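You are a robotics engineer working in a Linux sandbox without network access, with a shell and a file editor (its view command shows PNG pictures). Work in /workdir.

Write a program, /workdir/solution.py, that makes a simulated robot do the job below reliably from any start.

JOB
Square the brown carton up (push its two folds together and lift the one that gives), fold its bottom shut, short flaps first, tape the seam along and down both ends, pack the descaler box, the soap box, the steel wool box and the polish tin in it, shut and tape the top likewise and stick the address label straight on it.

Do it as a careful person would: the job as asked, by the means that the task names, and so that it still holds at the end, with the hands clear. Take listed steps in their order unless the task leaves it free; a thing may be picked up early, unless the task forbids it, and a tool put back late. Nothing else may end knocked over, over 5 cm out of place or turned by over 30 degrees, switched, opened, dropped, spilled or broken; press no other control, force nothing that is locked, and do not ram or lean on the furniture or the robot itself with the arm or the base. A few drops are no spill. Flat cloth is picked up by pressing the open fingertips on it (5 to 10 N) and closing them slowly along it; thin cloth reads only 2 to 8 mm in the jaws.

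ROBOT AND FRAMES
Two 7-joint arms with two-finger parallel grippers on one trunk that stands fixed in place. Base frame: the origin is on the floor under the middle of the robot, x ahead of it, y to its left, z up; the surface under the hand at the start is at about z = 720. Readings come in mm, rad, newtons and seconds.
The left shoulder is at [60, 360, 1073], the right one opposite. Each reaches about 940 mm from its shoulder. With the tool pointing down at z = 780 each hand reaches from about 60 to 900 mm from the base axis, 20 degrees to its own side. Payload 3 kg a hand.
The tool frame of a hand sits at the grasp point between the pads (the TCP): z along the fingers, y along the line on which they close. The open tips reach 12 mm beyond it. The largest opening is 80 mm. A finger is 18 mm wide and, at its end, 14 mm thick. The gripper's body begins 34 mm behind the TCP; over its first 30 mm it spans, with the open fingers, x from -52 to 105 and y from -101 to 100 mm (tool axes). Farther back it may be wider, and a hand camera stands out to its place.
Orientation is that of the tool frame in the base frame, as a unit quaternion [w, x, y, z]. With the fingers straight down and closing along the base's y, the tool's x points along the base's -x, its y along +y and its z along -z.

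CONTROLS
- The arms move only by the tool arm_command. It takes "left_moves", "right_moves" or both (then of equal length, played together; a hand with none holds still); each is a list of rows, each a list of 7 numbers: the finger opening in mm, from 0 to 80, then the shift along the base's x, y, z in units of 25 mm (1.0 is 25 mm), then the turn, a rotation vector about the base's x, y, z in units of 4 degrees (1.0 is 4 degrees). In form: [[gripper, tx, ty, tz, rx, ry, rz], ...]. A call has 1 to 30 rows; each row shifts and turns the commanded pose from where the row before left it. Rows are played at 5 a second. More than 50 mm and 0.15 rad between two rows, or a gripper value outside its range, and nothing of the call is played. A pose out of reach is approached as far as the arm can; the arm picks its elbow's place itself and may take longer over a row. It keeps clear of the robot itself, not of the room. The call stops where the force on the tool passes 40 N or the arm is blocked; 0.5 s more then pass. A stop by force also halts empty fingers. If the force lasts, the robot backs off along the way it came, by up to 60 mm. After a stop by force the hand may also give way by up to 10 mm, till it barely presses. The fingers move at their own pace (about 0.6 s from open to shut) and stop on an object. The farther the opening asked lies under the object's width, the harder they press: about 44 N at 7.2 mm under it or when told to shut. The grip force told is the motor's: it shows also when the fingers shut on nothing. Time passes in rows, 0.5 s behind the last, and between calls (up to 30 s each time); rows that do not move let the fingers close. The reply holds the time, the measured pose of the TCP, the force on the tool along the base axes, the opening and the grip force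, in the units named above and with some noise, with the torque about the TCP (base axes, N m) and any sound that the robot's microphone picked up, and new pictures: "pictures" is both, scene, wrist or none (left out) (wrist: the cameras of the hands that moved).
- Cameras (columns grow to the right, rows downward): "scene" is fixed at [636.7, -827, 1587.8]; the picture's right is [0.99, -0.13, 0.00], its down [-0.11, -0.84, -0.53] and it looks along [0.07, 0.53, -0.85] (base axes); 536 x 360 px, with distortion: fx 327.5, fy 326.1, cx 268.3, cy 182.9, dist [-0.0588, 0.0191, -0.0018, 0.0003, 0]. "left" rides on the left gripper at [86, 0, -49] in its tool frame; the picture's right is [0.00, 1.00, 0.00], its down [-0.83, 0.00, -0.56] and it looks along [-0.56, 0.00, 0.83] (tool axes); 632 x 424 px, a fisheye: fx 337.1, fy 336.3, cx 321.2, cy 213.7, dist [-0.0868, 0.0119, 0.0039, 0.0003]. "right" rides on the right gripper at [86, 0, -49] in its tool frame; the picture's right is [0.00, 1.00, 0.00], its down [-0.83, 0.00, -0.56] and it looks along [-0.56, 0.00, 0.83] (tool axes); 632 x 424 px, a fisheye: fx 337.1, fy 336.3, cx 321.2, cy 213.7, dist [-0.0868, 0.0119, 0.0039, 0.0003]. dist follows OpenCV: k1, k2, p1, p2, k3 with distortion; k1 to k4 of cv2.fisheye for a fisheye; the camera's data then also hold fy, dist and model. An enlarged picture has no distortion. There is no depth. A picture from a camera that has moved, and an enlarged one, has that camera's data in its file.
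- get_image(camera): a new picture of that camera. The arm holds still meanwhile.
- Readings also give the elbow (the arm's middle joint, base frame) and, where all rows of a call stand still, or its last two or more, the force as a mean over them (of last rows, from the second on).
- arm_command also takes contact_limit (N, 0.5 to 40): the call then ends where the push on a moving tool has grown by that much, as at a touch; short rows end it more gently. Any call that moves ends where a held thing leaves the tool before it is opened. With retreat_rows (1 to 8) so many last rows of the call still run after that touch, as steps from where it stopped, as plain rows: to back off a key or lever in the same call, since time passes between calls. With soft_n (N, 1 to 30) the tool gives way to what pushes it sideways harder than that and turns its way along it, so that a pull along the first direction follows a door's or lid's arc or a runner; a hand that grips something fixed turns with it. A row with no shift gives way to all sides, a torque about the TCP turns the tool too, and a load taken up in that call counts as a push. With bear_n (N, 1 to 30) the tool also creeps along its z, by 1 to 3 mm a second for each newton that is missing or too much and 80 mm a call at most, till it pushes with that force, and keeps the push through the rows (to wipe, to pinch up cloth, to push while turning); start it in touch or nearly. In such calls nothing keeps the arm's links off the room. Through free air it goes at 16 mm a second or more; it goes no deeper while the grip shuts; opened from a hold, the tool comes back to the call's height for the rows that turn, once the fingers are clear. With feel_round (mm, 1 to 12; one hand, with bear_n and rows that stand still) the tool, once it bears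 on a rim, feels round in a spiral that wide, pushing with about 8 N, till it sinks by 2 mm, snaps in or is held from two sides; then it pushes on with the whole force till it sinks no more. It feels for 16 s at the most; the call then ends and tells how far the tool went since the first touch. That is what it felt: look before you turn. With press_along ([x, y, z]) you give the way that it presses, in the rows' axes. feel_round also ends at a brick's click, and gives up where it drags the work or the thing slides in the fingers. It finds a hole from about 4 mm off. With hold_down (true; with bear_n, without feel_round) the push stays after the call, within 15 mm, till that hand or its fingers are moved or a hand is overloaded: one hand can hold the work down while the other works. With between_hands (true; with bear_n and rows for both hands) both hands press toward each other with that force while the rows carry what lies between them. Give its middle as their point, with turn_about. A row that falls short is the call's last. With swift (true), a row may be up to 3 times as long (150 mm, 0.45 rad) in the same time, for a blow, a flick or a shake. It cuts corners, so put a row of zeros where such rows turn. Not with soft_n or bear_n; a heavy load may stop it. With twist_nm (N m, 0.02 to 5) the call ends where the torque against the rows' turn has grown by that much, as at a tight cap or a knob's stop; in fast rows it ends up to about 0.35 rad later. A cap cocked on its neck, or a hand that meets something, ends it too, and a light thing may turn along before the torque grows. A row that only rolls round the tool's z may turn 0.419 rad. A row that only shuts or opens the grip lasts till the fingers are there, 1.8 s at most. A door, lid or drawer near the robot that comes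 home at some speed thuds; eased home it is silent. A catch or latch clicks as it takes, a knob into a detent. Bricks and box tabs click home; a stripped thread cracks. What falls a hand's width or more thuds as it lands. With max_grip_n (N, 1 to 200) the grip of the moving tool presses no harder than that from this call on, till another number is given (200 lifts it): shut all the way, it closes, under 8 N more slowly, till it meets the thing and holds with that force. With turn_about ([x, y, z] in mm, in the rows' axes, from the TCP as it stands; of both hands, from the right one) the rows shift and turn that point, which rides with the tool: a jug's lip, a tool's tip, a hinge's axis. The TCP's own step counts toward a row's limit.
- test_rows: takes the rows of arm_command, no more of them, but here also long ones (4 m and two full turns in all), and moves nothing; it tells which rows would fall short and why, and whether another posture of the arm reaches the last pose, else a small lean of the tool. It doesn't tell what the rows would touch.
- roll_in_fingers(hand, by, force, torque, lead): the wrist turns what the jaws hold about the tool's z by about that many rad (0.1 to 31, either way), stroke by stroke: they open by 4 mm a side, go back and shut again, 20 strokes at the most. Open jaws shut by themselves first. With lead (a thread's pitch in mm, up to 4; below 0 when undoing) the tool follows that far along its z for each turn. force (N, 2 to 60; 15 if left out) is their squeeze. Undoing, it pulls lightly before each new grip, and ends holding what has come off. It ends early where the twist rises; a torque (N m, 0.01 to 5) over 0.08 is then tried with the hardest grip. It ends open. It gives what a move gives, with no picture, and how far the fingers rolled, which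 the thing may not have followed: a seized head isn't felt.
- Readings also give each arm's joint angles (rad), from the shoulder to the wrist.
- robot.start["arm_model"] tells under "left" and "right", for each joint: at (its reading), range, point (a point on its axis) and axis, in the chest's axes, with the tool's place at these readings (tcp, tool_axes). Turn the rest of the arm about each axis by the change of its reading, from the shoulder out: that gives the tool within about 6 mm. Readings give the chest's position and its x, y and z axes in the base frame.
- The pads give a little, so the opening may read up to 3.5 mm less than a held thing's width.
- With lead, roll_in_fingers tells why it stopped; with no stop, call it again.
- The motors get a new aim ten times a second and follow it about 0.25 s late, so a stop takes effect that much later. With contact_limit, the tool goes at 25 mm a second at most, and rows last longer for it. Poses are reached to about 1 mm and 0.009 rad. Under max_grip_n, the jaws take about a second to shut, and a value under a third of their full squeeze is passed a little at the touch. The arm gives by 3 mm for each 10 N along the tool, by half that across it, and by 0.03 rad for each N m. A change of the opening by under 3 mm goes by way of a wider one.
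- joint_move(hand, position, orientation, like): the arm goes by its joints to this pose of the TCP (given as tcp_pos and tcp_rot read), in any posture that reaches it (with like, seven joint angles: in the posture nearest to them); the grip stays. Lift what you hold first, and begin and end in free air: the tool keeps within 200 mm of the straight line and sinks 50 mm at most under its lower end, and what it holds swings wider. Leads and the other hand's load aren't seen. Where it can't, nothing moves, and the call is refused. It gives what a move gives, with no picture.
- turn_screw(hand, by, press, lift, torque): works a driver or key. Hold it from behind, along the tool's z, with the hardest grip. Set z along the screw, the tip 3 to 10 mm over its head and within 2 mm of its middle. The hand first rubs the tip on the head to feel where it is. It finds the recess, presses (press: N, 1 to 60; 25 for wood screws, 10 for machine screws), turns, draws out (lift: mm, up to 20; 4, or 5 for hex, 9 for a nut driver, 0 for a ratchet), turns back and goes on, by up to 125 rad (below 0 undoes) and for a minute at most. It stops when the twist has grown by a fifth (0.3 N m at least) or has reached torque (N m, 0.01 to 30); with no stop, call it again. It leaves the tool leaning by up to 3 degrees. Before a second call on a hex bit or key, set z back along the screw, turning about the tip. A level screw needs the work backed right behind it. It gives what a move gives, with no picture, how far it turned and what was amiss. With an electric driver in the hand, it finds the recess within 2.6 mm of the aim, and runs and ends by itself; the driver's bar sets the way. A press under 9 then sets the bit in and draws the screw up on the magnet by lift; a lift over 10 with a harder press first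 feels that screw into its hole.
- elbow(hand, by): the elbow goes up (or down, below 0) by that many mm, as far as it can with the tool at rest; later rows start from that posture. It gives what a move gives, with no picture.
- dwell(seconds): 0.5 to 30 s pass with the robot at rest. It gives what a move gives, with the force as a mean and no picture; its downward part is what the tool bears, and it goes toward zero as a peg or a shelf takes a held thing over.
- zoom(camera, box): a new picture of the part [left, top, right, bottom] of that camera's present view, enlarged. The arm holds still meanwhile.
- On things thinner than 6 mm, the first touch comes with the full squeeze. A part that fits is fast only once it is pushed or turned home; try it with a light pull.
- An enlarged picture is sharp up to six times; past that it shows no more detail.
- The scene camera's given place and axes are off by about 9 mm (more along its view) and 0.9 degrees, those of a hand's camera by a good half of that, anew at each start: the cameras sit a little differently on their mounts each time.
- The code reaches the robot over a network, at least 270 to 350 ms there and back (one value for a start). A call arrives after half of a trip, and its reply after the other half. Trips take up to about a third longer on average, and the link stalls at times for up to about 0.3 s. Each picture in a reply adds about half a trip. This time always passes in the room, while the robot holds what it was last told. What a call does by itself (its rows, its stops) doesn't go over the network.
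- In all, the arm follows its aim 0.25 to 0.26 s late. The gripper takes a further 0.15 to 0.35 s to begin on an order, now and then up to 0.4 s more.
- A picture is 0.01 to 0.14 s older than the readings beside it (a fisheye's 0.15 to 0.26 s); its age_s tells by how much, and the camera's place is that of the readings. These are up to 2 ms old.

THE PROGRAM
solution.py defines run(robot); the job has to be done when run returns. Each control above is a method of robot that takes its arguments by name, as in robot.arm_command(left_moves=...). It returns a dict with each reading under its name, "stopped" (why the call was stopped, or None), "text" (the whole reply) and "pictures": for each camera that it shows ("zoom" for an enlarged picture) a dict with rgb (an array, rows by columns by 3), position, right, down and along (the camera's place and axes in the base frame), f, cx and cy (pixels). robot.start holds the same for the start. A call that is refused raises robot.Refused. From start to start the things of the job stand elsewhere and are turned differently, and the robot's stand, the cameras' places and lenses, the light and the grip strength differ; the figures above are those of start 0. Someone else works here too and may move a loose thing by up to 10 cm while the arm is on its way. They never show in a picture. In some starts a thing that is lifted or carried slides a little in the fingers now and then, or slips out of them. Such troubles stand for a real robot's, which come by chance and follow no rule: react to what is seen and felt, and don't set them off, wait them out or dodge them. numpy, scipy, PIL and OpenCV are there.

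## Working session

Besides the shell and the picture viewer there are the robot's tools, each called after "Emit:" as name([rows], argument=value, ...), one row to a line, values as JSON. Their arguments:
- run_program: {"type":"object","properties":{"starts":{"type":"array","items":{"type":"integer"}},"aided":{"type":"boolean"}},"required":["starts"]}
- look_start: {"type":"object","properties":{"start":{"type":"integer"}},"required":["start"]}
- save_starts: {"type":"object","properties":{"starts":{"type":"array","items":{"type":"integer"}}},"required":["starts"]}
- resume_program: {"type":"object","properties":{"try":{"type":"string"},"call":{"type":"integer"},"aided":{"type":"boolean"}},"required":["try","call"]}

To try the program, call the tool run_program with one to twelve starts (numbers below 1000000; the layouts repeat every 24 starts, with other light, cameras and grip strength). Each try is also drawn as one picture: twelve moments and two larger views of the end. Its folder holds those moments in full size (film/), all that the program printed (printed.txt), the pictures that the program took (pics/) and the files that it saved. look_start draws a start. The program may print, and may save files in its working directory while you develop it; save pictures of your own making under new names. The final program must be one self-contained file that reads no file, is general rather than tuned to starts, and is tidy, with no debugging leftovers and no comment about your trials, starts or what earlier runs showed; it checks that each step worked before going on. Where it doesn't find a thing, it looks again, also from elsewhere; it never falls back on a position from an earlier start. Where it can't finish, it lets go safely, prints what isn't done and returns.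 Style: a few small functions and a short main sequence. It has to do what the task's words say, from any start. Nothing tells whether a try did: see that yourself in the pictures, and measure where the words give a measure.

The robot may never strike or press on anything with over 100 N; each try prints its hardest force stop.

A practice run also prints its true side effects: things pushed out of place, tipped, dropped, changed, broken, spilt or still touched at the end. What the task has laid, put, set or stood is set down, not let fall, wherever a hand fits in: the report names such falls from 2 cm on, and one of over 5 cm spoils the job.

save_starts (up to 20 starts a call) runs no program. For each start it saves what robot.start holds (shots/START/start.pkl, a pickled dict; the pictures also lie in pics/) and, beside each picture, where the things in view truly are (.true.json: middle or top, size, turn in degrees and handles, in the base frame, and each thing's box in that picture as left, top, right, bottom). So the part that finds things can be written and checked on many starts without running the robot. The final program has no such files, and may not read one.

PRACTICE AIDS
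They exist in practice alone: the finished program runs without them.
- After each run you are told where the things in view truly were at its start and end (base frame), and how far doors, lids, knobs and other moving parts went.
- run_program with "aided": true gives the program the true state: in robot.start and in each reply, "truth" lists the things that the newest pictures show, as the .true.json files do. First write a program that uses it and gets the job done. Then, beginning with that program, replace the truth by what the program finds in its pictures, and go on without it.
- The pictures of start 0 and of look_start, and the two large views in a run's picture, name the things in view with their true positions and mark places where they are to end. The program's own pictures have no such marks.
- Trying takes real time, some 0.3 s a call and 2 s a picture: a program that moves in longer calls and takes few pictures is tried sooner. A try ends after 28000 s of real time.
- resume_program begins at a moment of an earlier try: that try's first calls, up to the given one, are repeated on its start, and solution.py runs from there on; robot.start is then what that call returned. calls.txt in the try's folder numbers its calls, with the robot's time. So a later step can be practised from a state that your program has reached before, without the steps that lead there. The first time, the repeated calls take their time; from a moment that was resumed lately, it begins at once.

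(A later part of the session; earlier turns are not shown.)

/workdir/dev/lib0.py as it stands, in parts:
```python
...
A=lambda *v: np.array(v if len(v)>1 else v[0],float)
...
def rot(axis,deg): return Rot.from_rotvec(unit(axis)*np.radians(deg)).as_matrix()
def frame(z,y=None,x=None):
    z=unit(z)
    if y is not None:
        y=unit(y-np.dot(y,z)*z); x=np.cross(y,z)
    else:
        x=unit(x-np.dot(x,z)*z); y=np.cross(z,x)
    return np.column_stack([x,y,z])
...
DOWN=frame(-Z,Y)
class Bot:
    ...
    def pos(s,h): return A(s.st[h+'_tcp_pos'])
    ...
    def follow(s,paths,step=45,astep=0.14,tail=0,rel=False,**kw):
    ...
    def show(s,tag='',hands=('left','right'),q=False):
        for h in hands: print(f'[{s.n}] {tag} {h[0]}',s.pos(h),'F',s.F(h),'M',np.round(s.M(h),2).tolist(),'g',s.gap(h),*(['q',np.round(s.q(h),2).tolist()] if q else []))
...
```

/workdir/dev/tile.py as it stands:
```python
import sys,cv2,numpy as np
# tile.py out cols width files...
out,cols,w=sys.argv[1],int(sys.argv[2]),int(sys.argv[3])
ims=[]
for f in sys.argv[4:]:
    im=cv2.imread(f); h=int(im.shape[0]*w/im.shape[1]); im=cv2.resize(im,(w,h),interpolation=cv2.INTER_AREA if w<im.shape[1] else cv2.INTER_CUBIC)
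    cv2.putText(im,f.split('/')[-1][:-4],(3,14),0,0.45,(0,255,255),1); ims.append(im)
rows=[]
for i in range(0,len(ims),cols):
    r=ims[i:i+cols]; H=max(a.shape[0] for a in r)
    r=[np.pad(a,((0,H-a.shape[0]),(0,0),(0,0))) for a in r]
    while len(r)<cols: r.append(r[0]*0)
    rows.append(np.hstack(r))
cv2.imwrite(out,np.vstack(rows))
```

Emit:
resume_program(try="050_start21", call=366, aided=true)

```text
start 21: the program ran to its end; ended at 771 s after 42 calls; force stops 0; side effects: none; picture: runs/053_start21/film.png
truly, at the start (base frame, mm): brown carton middle [710.0, -250.0, 722.0], turned -90.0 degrees; descaler box middle [735.0, 70.0, 751.0], turned 0.0 degrees; brown carton inside top [665.0, -250.0, 808.0], turned -90.0 degrees; soap box middle [625.0, 70.0, 742.0], turned 0.0 degrees; steel wool box middle [735.0, -22.0, 747.0], turned 0.0 degrees; polish tin middle [625.0, -22.0, 741.0], turned -90.0 degrees; address label middle [884.0, 25.0, 795.0], turned -90.0 degrees; brown carton back bottom flap middle [616.0, -420.0, 732.0], turned to 0.0 degrees (shut 90.0, open 0.0); brown carton back wall middle [710.0, -420.0, 732.0], turned to 178.0 degrees (shut 90.0, open 0.0); grey board middle [680.0, 25.0, 723.0], turned -90.0 degrees; brown carton front bottom flap middle [616.0, -250.0, 722.0], turned to 0.0 degrees (shut 90.0, open 0.0); brown carton left bottom flap middle [620.0, -215.0, 729.0], turned to 0.0 degrees (shut 90.0, open 0.0); brown carton left wall middle [710.0, -215.0, 729.0], turned to 2.0 degrees (shut 90.0, open 0.0); brown carton back top flap middle [804.0, -420.0, 732.0], turned to 0.0 degrees (shut 90.0, open 0.0); orange t-shirt middle [678.0, 315.0, 751.0]; brown carton front top flap middle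 [804.0, -250.0, 722.0], turned to 0.0 degrees (shut 90.0, open 0.0)
truly, at the end (base frame, mm): brown carton middle [623.0, -245.0, 772.0], turned -2.0 degrees; address label middle [619.0, -290.0, 825.0], turned -91.0 degrees; brown carton left top flap middle [545.0, -328.0, 818.0], turned to 91.6 degrees (shut 90.0, open 0.0); brown carton front top flap middle [622.0, -288.0, 823.0], turned to 90.2 degrees (shut 90.0, open 0.0); brown carton left wall middle [502.0, -329.0, 772.0], turned to 87.8 degrees (shut 90.0, open 0.0); brown carton back top flap middle [626.0, -375.0, 823.0], turned to 90.0 degrees (shut 90.0, open 0.0); brown carton right top flap middle [702.0, -335.0, 819.0], turned to 89.9 degrees (shut 90.0, open 0.0); brown carton back wall middle [625.0, -419.0, 772.0], turned to 92.2 degrees (shut 90.0, open 0.0); brown carton right wall middle [746.0, -335.0, 772.0], turned to 87.8 degrees (shut 90.0, open 0.0); grey board middle [680.0, 25.0, 723.0], turned -90.0 degrees; label feeder middle [910.0, 25.0, 757.0], turned -90.0 degrees; carton leaflet middle [1055.0, -280.0, 853.0], turned -90.0 degrees; blue tape gun middle [737.0, -663.0, 749.0], turned 10.0 degrees
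truly, parts that move: brown carton back bottom flap turns from 90 (shut) to 0 (open) degrees: 0 at the start, 0 to 0 on the way, 0 at the end; brown carton back wall turns from 90 (shut) to 0 (open) degrees: 178 at the start, 92.2 to 178 on the way, 92.2 at the end; brown carton front bottom flap turns from 90 (shut) to 0 (open) degrees: 0 at the start, 0 to 0 on the way, 0 at the end; brown carton left bottom flap turns from 90 (shut) to 0 (open) degrees: 0 at the start, 0 to 0 on the way, 0 at the end; brown carton left wall turns from 90 (shut) to 0 (open) degrees: 2 at the start, 2 to 87.8 on the way, 87.8 at the end; brown carton back top flap turns from 90 (shut) to 0 (open) degrees: 0 at the start, 0 to 90.1 on the way, 90 at the end; brown carton front top flap turns from 90 (shut) to 0 (open) degrees: 0 at the start, 0 to 90.3 on the way, 90.2 at the end; brown carton left top flap turns from 90 (shut) to 0 (open) degrees: 91.8 at the start, 91.6 to 91.8 on the way, 91.6 at the end
  STOP 2 touch
  SHORT 13 right 6 1 [0.3, 1.24, 0.3, 0.98, -1.56, 0.48, 0.01]
[14] pinch r [836.3  25.3 817.4] F [3.7 0.3 7.9] M [0.05, -0.28, 0.01] g 0.4
      (array([224.4, 365.6,  -6. ]), -90.0, 40, [795.0, 842.0])
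[18] up r [765.   26.  937.8] F [ 1.  -0.3 -0.4] M [0.02, 0.01, 0.0] g 0.4
      (array([146.4, 363.8,  72. ]), -90.0, 51, [854.0, 939.0])
  SHORT 19 right 8 0 [-0.18, 0.14, 0.17, 2.3, -1.49, 0.03, -0.08]
[24] over r [ 629.3 -294.9  944.2] F [0.5 0.1 0.1] M [-0.01, 0.04, -0.01] g 0.4
      (array([15.7, 37.1, 73. ]), -92.0, 59, [850.0, 946.0])
[26] z85 r [ 630.2 -290.3  922.7] F [-0.2 -0.4 -0.1] M [-0.01, 0.01, -0.05] g 0.4
      (array([16.6, 41.1, 52. ]), -92.0, 59, [829.0, 925.0])
[28] z65 r [ 615.  -290.2  900. ] F [-0.3 -0.3 -0.6] M [-0.01, -0.03, 0.01] g 0.4
      (array([11.6, 39.9, 38. ]), -92.0, 43, [824.0, 902.0])
[30] z45 r [ 604.8 -289.1  879.4] F [ 0.1 -0.2 -0.4] M [0.0, -0.02, -0.01] g 0.4
      (array([ 6.5, 41.8, 28. ]), -92.0, 29, [824.0, 881.0])
[32] z25 r [ 596.1 -287.4  860.6] F [ 2.  -1.6 -0.7] M [0.18, -0.08, -0.03] g 0.4
      (array([ 0.5, 42.5, 18. ]), -92.0, 6, [824.0, 862.0])
  SHORT 33 right 9 1 [-0.27, 0.37, 0.3, 2.25, -2.27, 0.15, 0.68]
[34] z10 r [ 594.4 -287.5  853.6] F [-0.5  1.6 21.2] M [0.12, -0.4, 0.0] g 0.4
      (array([-0.5, 42.5, 15. ]), -92.0, 2, [824.0, 855.0])
[36] open r [ 594.3 -289.9  844.6] F [ 2.6  3.  11.9] M [0.06, 0.07, -0.03] g 11.1
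      (array([-0.4, 40.5,  9. ]), -92.0, 0, [824.0, 844.0])
[38] x-53 r [ 584.2 -289.8  845.2] F [ 3.7 -1.1  7.9] M [0.01, 0.0, -0.02] g 11.2
      (array([-9.4, 40.2,  9. ]), -92.0, 0, [824.0, 844.0])
[40] x-63 r [ 573.4 -289.7  846. ] F [ 1.6 -0.5  2.9] M [-0.03, -0.01, 0.03] g 11.5
      (array([-18.4,  40.9,   8. ]), -91.0, 0, [824.0, 842.0])
[42] x-80 r [ 555.  -285.7  847.7] F [-0.1 -0.1 -0.2] M [-0.05, 0.0, -0.03] g 11.8
      (array([-24.5,  41.7,   0. ]), -91.0, 0, [824.0, 826.0])
```

```bash
cd /workdir; python3 dev/tile.py view/t.png 4 470 runs/053_start21/pics/*_{left,right}.png
```

```text
(no output)
```

View /workdir/view/t.png

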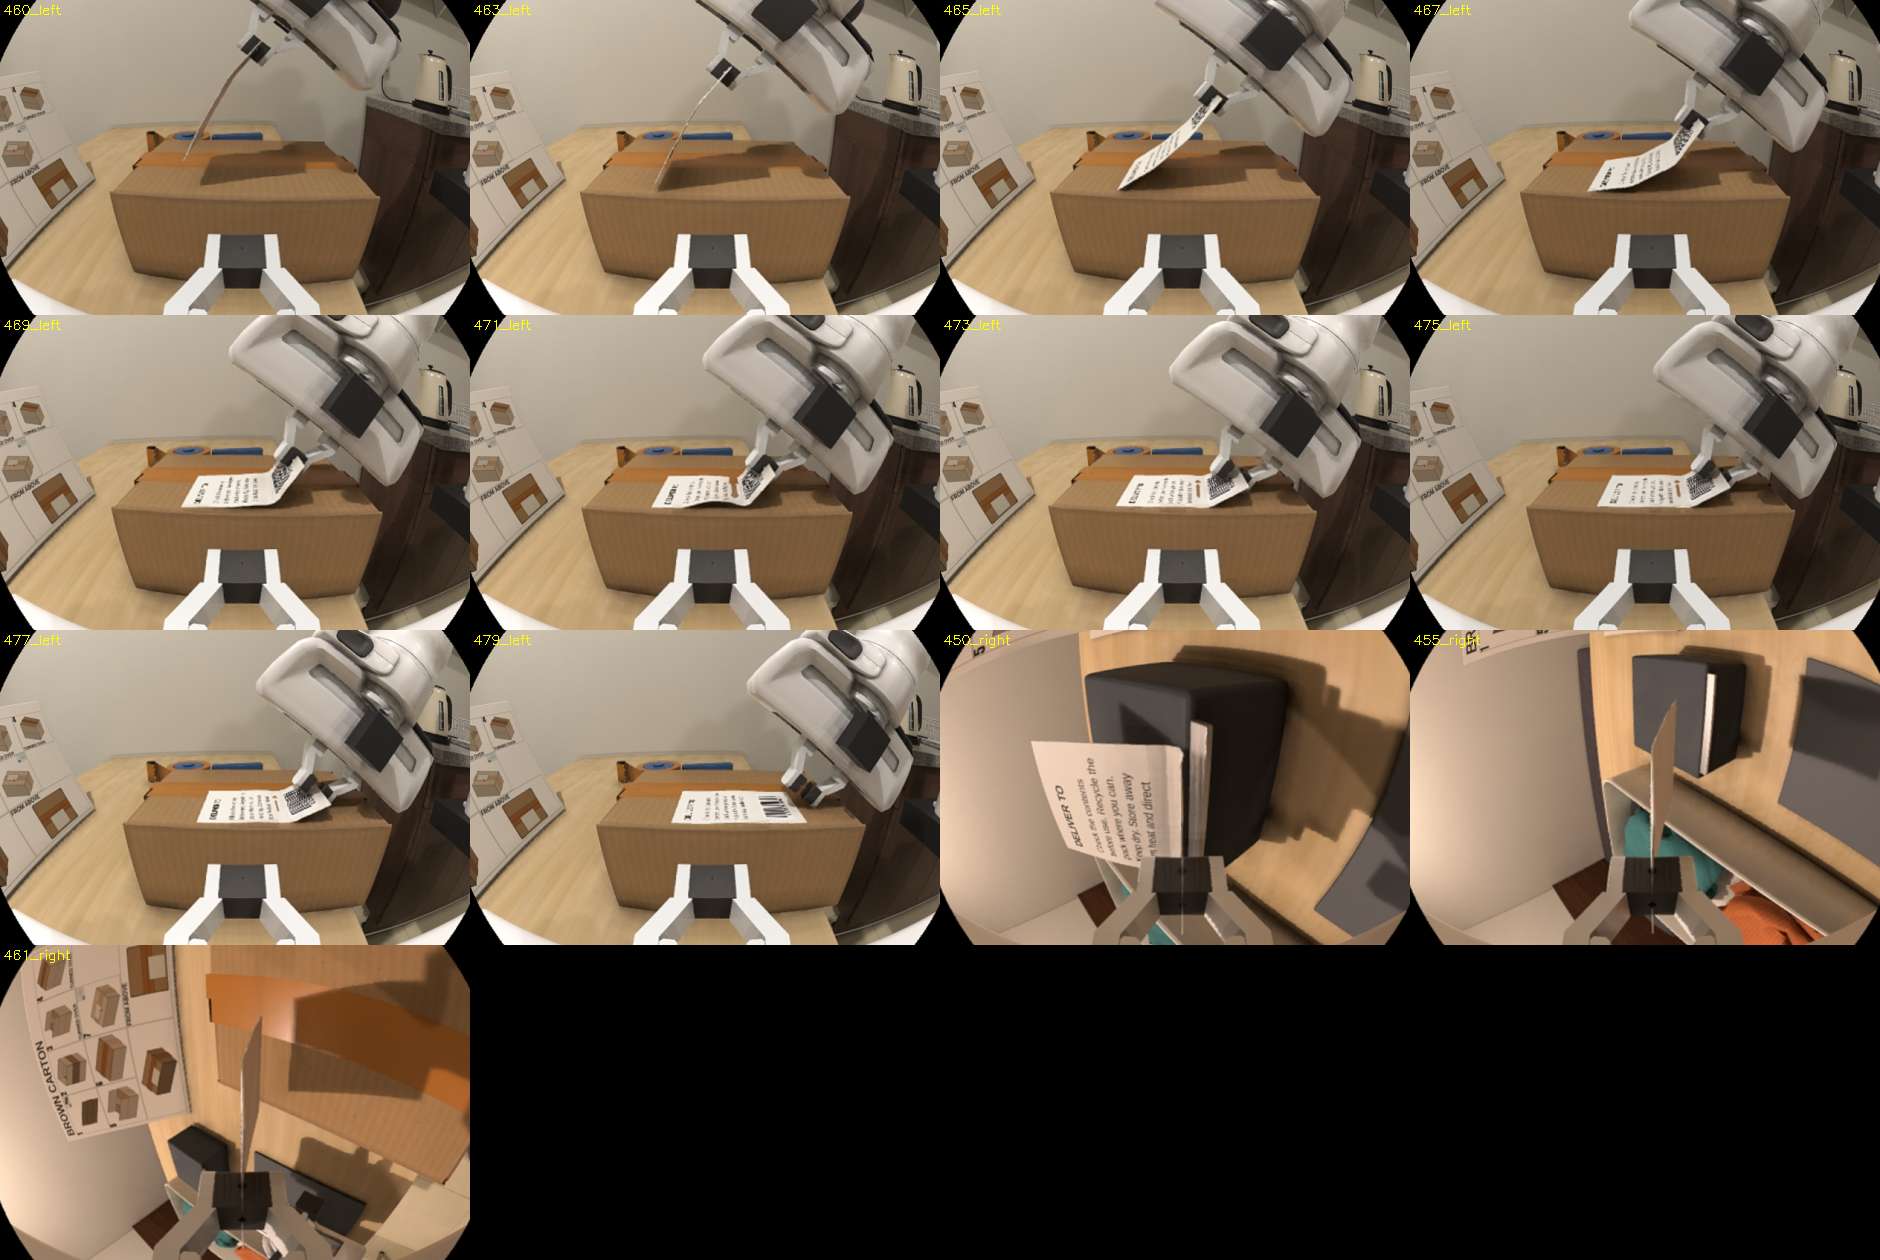

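```bash
cd /workdir; cp dev/e1.py dev/label.py
cat > dev/e1.py <<'EOF'
RA=frame(-Z,x=-Y); RB=frame(-Z,x=Y); T15=rot(Y,15)@DOWN
def run(robot):
    b=Bot(robot); out=[dict(robot.start)]
    b.follow({h:[(A(*b.pos(h)[:2],max(b.pos(h)[2],1020)),None,80)] for h in (L,Rr)})
    for l,r in ((((640,60,1100),T15),((640,-350,1100),T15)),(((600,200,1030),DOWN),((620,-600,1100),T15)),(((700,130,1050),RB),((700,-420,1050),RA)),(((660,60,1000),DOWN),((640,-420,1000),DOWN)),(((680,100,1050),RA),((700,-330,1050),RB))):
        out.append(b.follow({L:[(*l,80)],Rr:[(*r,80)]},tail=2,pictures='wrist')); b.show('v',q=1)
    pickle.dump(out,open('survey.pkl','wb'))
EOF
cat dev/lib0.py dev/e1.py > solution.py
```

```text
(no output)
```

Emit:
run_program(starts=[0,1,2,3,4,6,8,9,11,12,14,17], aided=true)

```text
start 0: the program ran to its end; ended at 18 s after 6 calls; force stops 0; side effects: none; picture: runs/054_start0/film.png
truly, at the start (base frame, mm): brown carton middle [672.0, -384.0, 722.0], turned -93.0 degrees; descaler box middle [629.0, -163.0, 751.0], turned 173.0 degrees; brown carton inside top [627.0, -382.0, 808.0], turned -93.0 degrees; soap box middle [738.0, -177.0, 742.0], turned 173.0 degrees; steel wool box middle [641.0, -71.0, 747.0], turned 173.0 degrees; polish tin middle [750.0, -85.0, 741.0], turned 83.0 degrees; address label middle [875.0, -74.0, 795.0], turned -79.0 degrees; brown carton back bottom flap middle [570.0, -549.0, 732.0], turned to 0.0 degrees (shut 90.0, open 0.0); brown carton front bottom flap middle [578.0, -380.0, 722.0], turned to 0.0 degrees (shut 90.0, open 0.0); brown carton left bottom flap middle [584.0, -345.0, 729.0], turned to 0.0 degrees (shut 90.0, open 0.0); orange t-shirt middle [678.0, 215.0, 751.0]; brown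 carton back wall middle [664.0, -554.0, 732.0], turned to 178.0 degrees (shut 90.0, open 0.0); grey board middle [689.0, -125.0, 723.0], turned 83.0 degrees; brown carton left wall middle [673.0, -349.0, 729.0], turned to 2.0 degrees (shut 90.0, open 0.0); wash basket middle [800.0, 205.0, 762.0], turned -90.0 degrees; label feeder middle [900.0, -69.0, 757.0], turned -79.0 degrees
truly, at the end (base frame, mm): descaler box middle [629.0, -163.0, 751.0], turned 173.0 degrees; brown carton inside top [627.0, -382.0, 808.0], turned -93.0 degrees; soap box middle [738.0, -177.0, 742.0], turned 173.0 degrees; steel wool box middle [641.0, -71.0, 747.0], turned 173.0 degrees; polish tin middle [750.0, -85.0, 741.0], turned 83.0 degrees; address label middle [875.0, -74.0, 795.0], turned -79.0 degrees; orange t-shirt middle [678.0, 215.0, 751.0]; brown carton left wall middle [673.0, -349.0, 729.0], turned to 2.0 degrees (shut 90.0, open 0.0); brown carton left top flap middle [763.0, -353.0, 729.0], turned to 0.0 degrees (shut 90.0, open 0.0); brown carton front top flap middle [765.0, -388.0, 722.0], turned to 0.0 degrees (shut 90.0, open 0.0); brown carton left bottom flap middle [584.0, -345.0, 729.0], turned to 0.0 degrees (shut 90.0, open 0.0); wash basket middle [800.0, 205.0, 762.0], turned -90.0 degrees; brown carton front bottom flap middle [578.0, -380.0, 722.0], turned to 0.0 degrees (shut 90.0, open 0.0); grey board middle [689.0, -125.0, 723.0], turned 83.0 degrees; brown carton back wall middle [664.0, -554.0, 732.0], turned to 178.0 degrees (shut 90.0, open 0.0); brown carton back top flap middle [757.0, -558.0, 732.0], turned to 0.0 degrees (shut 90.0, open 0.0)
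truly, parts that move: brown carton back bottom flap turns from 90 (shut) to 0 (open) degrees: 0 at the start, 0 to 0 on the way, 0 at the end; brown carton front bottom flap turns from 90 (shut) to 0 (open) degrees: 0 at the start, 0 to 0 on the way, 0 at the end; brown carton left bottom flap turns from 90 (shut) to 0 (open) degrees: 0 at the start, 0 to 0 on the way, 0 at the end; brown carton back wall turns from 90 (shut) to 0 (open) degrees: 178 at the start, 178 to 178 on the way, 178 at the end; brown carton left wall turns from 90 (shut) to 0 (open) degrees: 2 at the start, 2 to 2 on the way, 2 at the end; brown carton left top flap turns from 90 (shut) to 0 (open) degrees: 0 at the start, 0 to 0 on the way, 0 at the end; brown carton front top flap turns from 90 (shut) to 0 (open) degrees: 0 at the start, 0 to 0 on the way, 0 at the end; brown carton back top flap turns from 90 (shut) to 0 (open) degrees: 0 at the start, 0 to 0 on the way, 0 at the end
[2] v l [ 640.9   62.1 1100.2] F [-1.1  0.7  0.2] M [0.02, -0.02, 0.02] g 79.9 q [0.38, 0.5, 0.09, 1.26, 0.07, 1.62, 0.45]
[2] v r [ 638.7 -348.3 1097.5] F [-0.4  0.8  0.8] M [0.02, 0.0, 0.0] g 80.0 q [-0.12, 0.25, 0.15, 1.64, -0.03, 1.52, 0.04]
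[3] v l [ 601.3  199.6 1030.9] F [-0.6 -0.2  0.3] M [-0.03, 0.01, -0.03] g 79.9 q [0.27, 0.09, 0.02, 2.06, 0.0, 0.99, 0.29]
[3] v r [ 621.1 -604.1 1100.8] F [-0.5  0.2  0.3] M [0.02, 0.0, -0.02] g 80.0 q [-0.35, 0.34, -0.03, 1.49, -0.09, 1.55, -0.37]
[4] v l [ 699.   129.6 1048.9] F [-0.2  0.   0.2] M [0.03, 0.01, 0.0] g 79.9 q [0.2, 0.43, 0.18, 1.54, -0.08, 1.18, -1.18]
[4] v r [ 700.6 -419.5 1052.6] F [-0.5  0.9 -0.2] M [0.0, 0.01, -0.01] g 80.0 q [-0.31, 0.32, 0.24, 1.7, -0.09, 1.14, -1.61]
[5] v l [661.3  60.3 998.9] F [-0.7  0.5  0.6] M [0.0, -0.02, -0.02] g 79.9 q [0.46, 0.44, 0.0, 1.65, -0.0, 1.06, 0.47]
[5] v r [ 638.6 -417.1  998. ] F [-0.3 -0.1  0.3] M [0.0, -0.03, 0.03] g 80.0 q [-0.18, 0.18, 0.09, 2.04, -0.02, 0.92, -0.08]
[6] v l [ 679.3   99.  1051. ] F [0.  0.7 0. ] M [0.01, -0.05, 0.0] g 79.9 q [0.58, 0.41, -0.22, 1.57, 0.09, 1.18, 1.92]
[6] v r [ 700.9 -329.4 1051.3] F [0.6 0.4 0. ] M [-0.01, 0.0, -0.03] g 80.0 q [0.05, 0.3, -0.0, 1.72, 0.0, 1.12, 1.61]

start 1: the program ran to its end; ended at 19 s after 6 calls; force stops 0; side effects: none; picture: runs/054_start1/film.png
truly, at the start (base frame, mm): brown carton middle [688.0, -225.0, 722.0], turned -89.0 degrees; descaler box middle [615.0, -31.0, 751.0], turned -170.0 degrees; brown carton inside top [644.0, -226.0, 809.0], turned -89.0 degrees; soap box middle [723.0, -12.0, 742.0], turned -170.0 degrees; steel wool box middle [599.0, 60.0, 747.0], turned -170.0 degrees; polish tin middle [708.0, 79.0, 741.0], turned 100.0 degrees; address label middle [858.0, 61.0, 795.0], turned -79.0 degrees; brown carton back bottom flap middle [598.0, -397.0, 732.0], turned to 0.1 degrees (shut 90.0, open 0.0); grey board middle [661.0, 23.0, 723.0], turned 100.0 degrees; brown carton front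 bottom flap middle [595.0, -227.0, 722.0], turned to -0.0 degrees (shut 90.0, open 0.0); brown carton left bottom flap middle [598.0, -192.0, 729.0], turned to 0.1 degrees (shut 90.0, open 0.0); brown carton right bottom flap middle [603.0, -432.0, 725.0], turned to -0.0 degrees (shut 90.0, open 0.0); orange t-shirt middle [678.0, 315.0, 751.0]; brown carton back wall middle [692.0, -395.0, 732.0], turned to 178.0 degrees (shut 90.0, open 0.0); brown carton left wall middle [688.0, -190.0, 729.0], turned to 2.0 degrees (shut 90.0, open 0.0); brown carton right wall middle [693.0, -430.0, 725.0], turned to 2.0 degrees (shut 90.0, open 0.0)
truly, at the end (base frame, mm): brown carton middle [688.0, -225.0, 722.0], turned -89.0 degrees; descaler box middle [615.0, -31.0, 751.0], turned -170.0 degrees; brown carton inside top [644.0, -226.0, 809.0], turned -89.0 degrees; soap box middle [723.0, -12.0, 742.0], turned -170.0 degrees; steel wool box middle [599.0, 60.0, 747.0], turned -170.0 degrees; polish tin middle [708.0, 79.0, 741.0], turned 100.0 degrees; address label middle [858.0, 61.0, 795.0], turned -79.0 degrees; brown carton back wall middle [692.0, -395.0, 732.0], turned to 178.0 degrees (shut 90.0, open 0.0); brown carton back top flap middle [786.0, -393.0, 732.0], turned to 0.1 degrees (shut 90.0, open 0.0); grey board middle [661.0, 23.0, 723.0], turned 100.0 degrees; brown carton right wall middle [693.0, -430.0, 725.0], turned to 2.0 degrees (shut 90.0, open 0.0); brown carton back bottom flap middle [598.0, -397.0, 732.0], turned to 0.1 degrees (shut 90.0, open 0.0); brown carton right top flap middle [783.0, -428.0, 725.0], turned to -0.0 degrees (shut 90.0, open 0.0); brown carton left wall middle [688.0, -190.0, 729.0], turned to 2.0 degrees (shut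 90.0, open 0.0); brown carton right bottom flap middle [603.0, -432.0, 725.0], turned to -0.0 degrees (shut 90.0, open 0.0); brown carton front top flap middle [782.0, -223.0, 722.0], turned to -0.0 degrees (shut 90.0, open 0.0)
truly, parts that move: brown carton back bottom flap turns from 90 (shut) to 0 (open) degrees: 0.1 at the start, 0.1 to 0.1 on the way, 0.1 at the end; brown carton front bottom flap turns from 90 (shut) to 0 (open) degrees: -0 at the start, -0 to -0 on the way, -0 at the end; brown carton left bottom flap turns from 90 (shut) to 0 (open) degrees: 0.1 at the start, 0.1 to 0.1 on the way, 0.1 at the end; brown carton right bottom flap turns from 90 (shut) to 0 (open) degrees: -0 at the start, -0 to -0 on the way, -0 at the end; brown carton back wall turns from 90 (shut) to 0 (open) degrees: 178 at the start, 178 to 178 on the way, 178 at the end; brown carton left wall turns from 90 (shut) to 0 (open) degrees: 2 at the start, 2 to 2 on the way, 2 at the end; brown carton right wall turns from 90 (shut) to 0 (open) degrees: 2 at the start, 2 to 2 on the way, 2 at the end; brown carton back top flap turns from 90 (shut) to 0 (open) degrees: 0.1 at the start, 0.1 to 0.1 on the way, 0.1 at the end
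[2] v l [ 639.8   60.5 1100. ] F [-0.5 -0.6 -0.1] M [0.01, 0.0, 0.01] g 80.1 q [0.36, 0.49, 0.11, 1.27, 0.06, 1.61, 0.46]
[2] v r [ 639.9 -347.7 1099. ] F [-0.5 -0.4  0. ] M [0.0, 0.02, -0.01] g 80.2 q [-0.01, 0.25, 0.04, 1.63, -0.0, 1.52, 0.02]
[3] v l [ 600.6  199.5 1031. ] F [-0.3  0.1 -1.2] M [-0.01, -0.01, 0.02] g 80.1 q [0.26, 0.09, 0.03, 2.06, 0.0, 0.99, 0.29]
[3] v r [ 619.3 -603.  1100.1] F [-0.4 -0.3  0.2] M [0.02, -0.03, 0.02] g 80.2 q [-0.27, 0.34, -0.13, 1.5, -0.05, 1.55, -0.39]
[4] v l [ 700.5  130.3 1048.5] F [0.4 0.2 0.6] M [0.01, 0.01, -0.02] g 80.1 q [0.18, 0.43, 0.2, 1.54, -0.09, 1.18, -1.18]
[4] v r [ 701.1 -422.  1051.3] F [-0.3 -0.4  0.3] M [-0.01, 0.0, -0.01] g 80.2 q [-0.23, 0.31, 0.15, 1.71, -0.04, 1.13, -1.64]
[5] v l [ 659.4   59.1 1000.8] F [-0.2  0.7 -0.1] M [-0.02, -0.01, 0.02] g 80.1 q [0.45, 0.44, 0.02, 1.65, -0.01, 1.06, 0.48]
[5] v r [ 639.8 -418.1  999.7] F [ 0.2 -0.2 -0.7] M [0.0, -0.02, 0.02] g 80.2 q [-0.1, 0.18, -0.0, 2.03, 0.0, 0.93, -0.1]
[6] v l [ 679.6  100.2 1049.8] F [ 0.2 -0.9 -0.2] M [-0.02, 0.0, -0.01] g 80.1 q [0.57, 0.4, -0.21, 1.58, 0.09, 1.17, 1.92]
[6] v r [ 700.1 -329.9 1049.8] F [-0.8  0.1  0.3] M [0.02, -0.01, 0.01] g 80.2 q [0.13, 0.3, -0.09, 1.72, 0.04, 1.12, 1.59]

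start 2: the program ran to its end; ended at 18 s after 6 calls; force stops 0; side effects: none; picture: runs/054_start2/film.png
truly, at the start (base frame, mm): brown carton middle [691.0, -282.0, 722.0], turned -92.0 degrees; descaler box middle [725.0, 60.0, 751.0], turned 4.0 degrees; brown carton inside top [647.0, -280.0, 808.0], turned -92.0 degrees; soap box middle [616.0, 52.0, 742.0], turned 4.0 degrees; steel wool box middle [732.0, -32.0, 747.0], turned 4.0 degrees; polish tin middle [622.0, -40.0, 741.0], turned -86.0 degrees; address label middle [860.0, 22.0, 795.0], turned -71.0 degrees; brown carton front bottom flap middle [598.0, -278.0, 722.0], turned to 0.0 degrees (shut 90.0, open 0.0); brown carton left bottom flap middle [603.0, -243.0, 729.0], turned to 0.0 degrees (shut 90.0, open 0.0); brown carton back bottom flap middle [591.0, -448.0, 732.0], turned to 0.0 degrees (shut 90.0, open 0.0); brown carton right bottom flap middle [593.0, -483.0, 725.0], turned to -0.0 degrees (shut 90.0, open 0.0); grey board middle [674.0, 11.0, 723.0], turned -86.0 degrees; brown carton left wall middle [693.0, -247.0, 729.0], turned to 2.0 degrees (shut 90.0, open 0.0); brown carton back wall middle [685.0, -452.0, 732.0], turned to 178.0 degrees (shut 90.0, open 0.0); orange t-shirt middle [678.0, 315.0, 751.0]; label feeder middle [885.0, 30.0, 757.0], turned -71.0 degrees
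truly, at the end (base frame, mm): brown carton middle [691.0, -282.0, 722.0], turned -92.0 degrees; descaler box middle [725.0, 60.0, 751.0], turned 4.0 degrees; brown carton inside top [647.0, -280.0, 808.0], turned -92.0 degrees; soap box middle [616.0, 52.0, 742.0], turned 4.0 degrees; steel wool box middle [732.0, -32.0, 747.0], turned 4.0 degrees; polish tin middle [622.0, -40.0, 741.0], turned -86.0 degrees; address label middle [860.0, 22.0, 795.0], turned -71.0 degrees; brown carton left wall middle [693.0, -247.0, 729.0], turned to 2.0 degrees (shut 90.0, open 0.0); grey board middle [674.0, 11.0, 723.0], turned -86.0 degrees; brown carton left top flap middle [783.0, -251.0, 729.0], turned to 0.0 degrees (shut 90.0, open 0.0); brown carton back wall middle [685.0, -452.0, 732.0], turned to 178.0 degrees (shut 90.0, open 0.0); brown carton front top flap middle [785.0, -286.0, 722.0], turned to 0.0 degrees (shut 90.0, open 0.0); brown carton left bottom flap middle [603.0, -243.0, 729.0], turned to 0.0 degrees (shut 90.0, open 0.0); brown carton front bottom flap middle [598.0, -278.0, 722.0], turned to 0.0 degrees (shut 90.0, open 0.0); brown carton back top flap middle [778.0, -456.0, 732.0], turned to 0.0 degrees (shut 90.0, open 0.0); brown carton back bottom flap middle [591.0, -448.0, 732.0], turned to 0.0 degrees (shut 90.0, open 0.0)
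truly, parts that move: brown carton front bottom flap turns from 90 (shut) to 0 (open) degrees: 0 at the start, 0 to 0 on the way, 0 at the end; brown carton left bottom flap turns from 90 (shut) to 0 (open) degrees: 0 at the start, 0 to 0 on the way, 0 at the end; brown carton back bottom flap turns from 90 (shut) to 0 (open) degrees: 0 at the start, 0 to 0 on the way, 0 at the end; brown carton right bottom flap turns from 90 (shut) to 0 (open) degrees: -0 at the start, -0 to -0 on the way, -0 at the end; brown carton left wall turns from 90 (shut) to 0 (open) degrees: 2 at the start, 2 to 2 on the way, 2 at the end; brown carton back wall turns from 90 (shut) to 0 (open) degrees: 178 at the start, 178 to 178 on the way, 178 at the end; brown carton back top flap turns from 90 (shut) to 0 (open) degrees: 0 at the start, 0 to 0 on the way, 0 at the end; brown carton left top flap turns from 90 (shut) to 0 (open) degrees: 0 at the start, 0 to 0 on the way, 0 at the end
[2] v l [ 641.    58.1 1101.6] F [0.1 0.  0. ] M [0.01, -0.01, -0.02] g 79.9 q [0.36, 0.5, 0.12, 1.25, 0.06, 1.62, 0.47]
[2] v r [ 639.3 -350.4 1097.9] F [ 0.3 -0.1  0.9] M [0.03, -0.02, -0.02] g 80.0 q [-0.01, 0.25, 0.03, 1.63, -0.0, 1.52, 0.01]
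[3] v l [ 598.1  199.6 1030.8] F [-0.5 -1.   0. ] M [0.01, -0.01, 0.0] g 79.9 q [0.24, 0.08, 0.05, 2.08, -0.0, 0.99, 0.3]
[3] v r [ 619.5 -597.3 1101.1] F [ 0.2 -0.9  0.4] M [0.03, 0.01, 0.02] g 80.0 q [-0.26, 0.33, -0.13, 1.52, -0.05, 1.54, -0.37]
[4] v l [ 702.2  131.6 1047.9] F [0.3 0.  0.7] M [-0.01, -0.02, 0.02] g 79.9 q [0.18, 0.44, 0.21, 1.53, -0.1, 1.18, -1.17]
[4] v r [ 700.8 -420.3 1049.6] F [-0.2 -0.2  0.9] M [0.01, -0.01, -0.01] g 80.0 q [-0.22, 0.31, 0.14, 1.71, -0.05, 1.13, -1.64]
[5] v l [ 659.6   60.6 1000.7] F [-0.3 -0.3 -0.1] M [0.0, -0.01, -0.02] g 79.9 q [0.44, 0.43, 0.03, 1.65, -0.02, 1.06, 0.47]
[5] v r [ 638.7 -421.6  999.8] F [-0.3  0.1 -0.1] M [0.01, 0.02, 0.0] g 80.0 q [-0.1, 0.18, -0.01, 2.04, 0.0, 0.93, -0.11]
[6] v l [ 679.8  100.5 1049.2] F [ 0.2 -0.5  0.1] M [0.04, 0.0, -0.04] g 79.9 q [0.56, 0.4, -0.2, 1.58, 0.08, 1.16, 1.92]
[6] v r [ 702.2 -330.7 1049.1] F [-0.1 -0.2  0.7] M [-0.01, 0.0, 0.0] g 80.0 q [0.13, 0.31, -0.09, 1.71, 0.03, 1.12, 1.59]

start 3: the program ran to its end; ended at 18 s after 6 calls; force stops 0; side effects: none; picture: runs/054_start3/film.png
truly, at the start (base frame, mm): brown carton middle [711.0, -297.0, 722.0], turned -75.0 degrees; descaler box middle [702.0, 74.0, 751.0], turned 78.0 degrees; brown carton inside top [668.0, -309.0, 808.0], turned -75.0 degrees; soap box middle [678.0, -33.0, 742.0], turned 78.0 degrees; steel wool box middle [792.0, 54.0, 747.0], turned 78.0 degrees; polish tin middle [768.0, -53.0, 741.0], turned -12.0 degrees; address label middle [907.0, 71.0, 795.0], turned -84.0 degrees; orange t-shirt middle [678.0, 315.0, 751.0]; grey board middle [734.0, 11.0, 723.0], turned -12.0 degrees; brown carton left bottom flap middle [615.0, -288.0, 729.0], turned to 0.0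 degrees (shut 90.0, open 0.0); brown carton front bottom flap middle [620.0, -322.0, 722.0], turned to 0.0 degrees (shut 90.0, open 0.0); wash basket middle [800.0, 305.0, 762.0], turned -90.0 degrees; brown carton back bottom flap middle [666.0, -486.0, 732.0], turned to 0.0 degrees (shut 90.0, open 0.0); brown carton left wall middle [701.0, -264.0, 729.0], turned to 2.0 degrees (shut 90.0, open 0.0); label feeder middle [933.0, 74.0, 757.0], turned -84.0 degrees
truly, at the end (base frame, mm): brown carton middle [711.0, -297.0, 722.0], turned -75.0 degrees; descaler box middle [702.0, 74.0, 751.0], turned 78.0 degrees; brown carton inside top [668.0, -309.0, 808.0], turned -75.0 degrees; soap box middle [678.0, -33.0, 742.0], turned 78.0 degrees; steel wool box middle [792.0, 54.0, 747.0], turned 78.0 degrees; polish tin middle [768.0, -53.0, 741.0], turned -12.0 degrees; address label middle [907.0, 71.0, 795.0], turned -84.0 degrees; brown carton left wall middle [701.0, -264.0, 729.0], turned to 2.0 degrees (shut 90.0, open 0.0); brown carton left bottom flap middle [615.0, -288.0, 729.0], turned to 0.0 degrees (shut 90.0, open 0.0); brown carton front bottom flap middle [620.0, -322.0, 722.0], turned to 0.0 degrees (shut 90.0, open 0.0); grey board middle [734.0, 11.0, 723.0], turned -12.0 degrees; brown carton left top flap middle [788.0, -240.0, 729.0], turned to 0.0 degrees (shut 90.0, open 0.0); brown carton front top flap middle [801.0, -272.0, 722.0], turned to 0.0 degrees (shut 90.0, open 0.0); brown carton back wall middle [756.0, -461.0, 732.0], turned to 178.0 degrees (shut 90.0, open 0.0); brown carton back bottom flap middle [666.0, -486.0, 732.0], turned to 0.0 degrees (shut 90.0, open 0.0); brown carton back top flap middle [847.0, -436.0, 732.0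], turned to 0.0 degrees (shut 90.0, open 0.0)
truly, parts that move: brown carton left bottom flap turns from 90 (shut) to 0 (open) degrees: 0 at the start, 0 to 0 on the way, 0 at the end; brown carton front bottom flap turns from 90 (shut) to 0 (open) degrees: 0 at the start, 0 to 0 on the way, 0 at the end; brown carton back bottom flap turns from 90 (shut) to 0 (open) degrees: 0 at the start, 0 to 0 on the way, 0 at the end; brown carton left wall turns from 90 (shut) to 0 (open) degrees: 2 at the start, 2 to 2 on the way, 2 at the end; brown carton back wall turns from 90 (shut) to 0 (open) degrees: 178 at the start, 178 to 178 on the way, 178 at the end; brown carton left top flap turns from 90 (shut) to 0 (open) degrees: 0 at the start, 0 to 0 on the way, 0 at the end; brown carton front top flap turns from 90 (shut) to 0 (open) degrees: 0 at the start, 0 to 0 on the way, 0 at the end; brown carton back top flap turns from 90 (shut) to 0 (open) degrees: 0 at the start, 0 to 0 on the way, 0 at the end
[2] v l [ 639.7   60.1 1099.9] F [-0.1  0.5 -0.2] M [0.02, 0.03, 0.03] g 80.0 q [0.35, 0.49, 0.13, 1.27, 0.06, 1.61, 0.47]
[2] v r [ 640.5 -350.1 1099.5] F [-0.2 -0.5 -1.4] M [0.0, -0.04, 0.0] g 80.0 q [0.01, 0.25, 0.0, 1.62, 0.0, 1.53, 0.02]
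[3] v l [ 600.4  200.2 1030.1] F [0.  0.4 0.3] M [0.0, 0.01, 0.01] g 80.0 q [0.24, 0.09, 0.05, 2.07, -0.01, 0.99, 0.29]
[3] v r [ 620.4 -599.7 1100. ] F [ 0.3 -0.3 -0.4] M [0.02, 0.02, -0.01] g 80.0 q [-0.24, 0.34, -0.16, 1.51, -0.05, 1.54, -0.39]
[4] v l [ 700.   130.2 1050.5] F [-0.5  0.2  0. ] M [-0.01, 0.0, -0.01] g 80.0 q [0.17, 0.43, 0.22, 1.54, -0.1, 1.18, -1.17]
[4] v r [ 699.3 -419.3 1050. ] F [ 0.  -0.1 -0.6] M [0.01, -0.01, 0.0] g 80.0 q [-0.2, 0.3, 0.12, 1.72, -0.04, 1.13, -1.64]
[5] v l [ 660.    60.6 1000. ] F [ 0.4  0.5 -0.3] M [-0.01, 0.03, 0.0] g 80.0 q [0.43, 0.44, 0.04, 1.65, -0.01, 1.06, 0.47]
[5] v r [ 639.9 -421.2 1000.1] F [-0.3  0.7  0. ] M [0.01, -0.01, 0.0] g 80.0 q [-0.08, 0.18, -0.03, 2.03, 0.0, 0.93, -0.11]
[6] v l [ 681.   100.3 1050.1] F [ 0.6 -0.6  0.4] M [0.0, 0.02, 0.0] g 80.0 q [0.56, 0.41, -0.19, 1.57, 0.09, 1.17, 1.91]
[6] v r [ 699.8 -329.4 1050. ] F [-0.4 -0.1  0. ] M [0.01, 0.01, 0.0] g 80.0 q [0.15, 0.3, -0.12, 1.73, 0.04, 1.12, 1.6]

start 4: the program ran to its end; ended at 20 s after 6 calls; force stops 0; side effects: none; picture: runs/054_start4/film.png
truly, at the start (base frame, mm): brown carton middle [667.0, -359.0, 722.0], turned -89.0 degrees; descaler box middle [725.0, -41.0, 751.0], turned 4.0 degrees; brown carton inside top [622.0, -361.0, 808.0], turned -89.0 degrees; soap box middle [615.0, -49.0, 742.0], turned 4.0 degrees; steel wool box middle [732.0, -132.0, 747.0], turned 4.0 degrees; polish tin middle [622.0, -141.0, 741.0], turned -86.0 degrees; address label middle [874.0, -74.0, 795.0], turned -97.0 degrees; brown carton front bottom flap middle [573.0, -362.0, 722.0], turned to 0.0 degrees (shut 90.0, open 0.0); brown carton left bottom flap middle [576.0, -327.0, 729.0], turned to 0.0 degrees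 (shut 90.0, open 0.0); brown carton back bottom flap middle [577.0, -532.0, 732.0], turned to 0.0 degrees (shut 90.0, open 0.0); brown carton left wall middle [666.0, -324.0, 729.0], turned to 2.0 degrees (shut 90.0, open 0.0); brown carton back wall middle [671.0, -529.0, 732.0], turned to 178.0 degrees (shut 90.0, open 0.0); brown carton right wall middle [672.0, -565.0, 725.0], turned to 2.0 degrees (shut 90.0, open 0.0); brown carton left top flap middle [756.0, -322.0, 729.0], turned to 0.0 degrees (shut 90.0, open 0.0); brown carton front top flap middle [761.0, -357.0, 722.0], turned to 0.0 degrees (shut 90.0, open 0.0); brown carton back top flap middle [765.0, -527.0, 732.0], turned to 0.0 degrees (shut 90.0, open 0.0)
truly, at the end (base frame, mm): descaler box middle [725.0, -41.0, 751.0], turned 4.0 degrees; brown carton inside top [622.0, -361.0, 808.0], turned -89.0 degrees; soap box middle [615.0, -49.0, 742.0], turned 4.0 degrees; steel wool box middle [732.0, -132.0, 747.0], turned 4.0 degrees; polish tin middle [622.0, -141.0, 741.0], turned -86.0 degrees; address label middle [874.0, -74.0, 795.0], turned -97.0 degrees; orange t-shirt middle [678.0, 215.0, 751.0]; brown carton left wall middle [666.0, -324.0, 729.0], turned to 2.0 degrees (shut 90.0, open 0.0); brown carton left top flap middle [756.0, -322.0, 729.0], turned to 0.0 degrees (shut 90.0, open 0.0); brown carton front top flap middle [761.0, -357.0, 722.0], turned to 0.0 degrees (shut 90.0, open 0.0); brown carton left bottom flap middle [576.0, -327.0, 729.0], turned to 0.0 degrees (shut 90.0, open 0.0); wash basket middle [800.0, 205.0, 762.0], turned -90.0 degrees; brown carton front bottom flap middle [573.0, -362.0, 722.0], turned to 0.0 degrees (shut 90.0, open 0.0); brown carton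 back wall middle [671.0, -529.0, 732.0], turned to 178.0 degrees (shut 90.0, open 0.0); grey board middle [674.0, -90.0, 723.0], turned -86.0 degrees; brown carton back top flap middle [765.0, -527.0, 732.0], turned to 0.0 degrees (shut 90.0, open 0.0)
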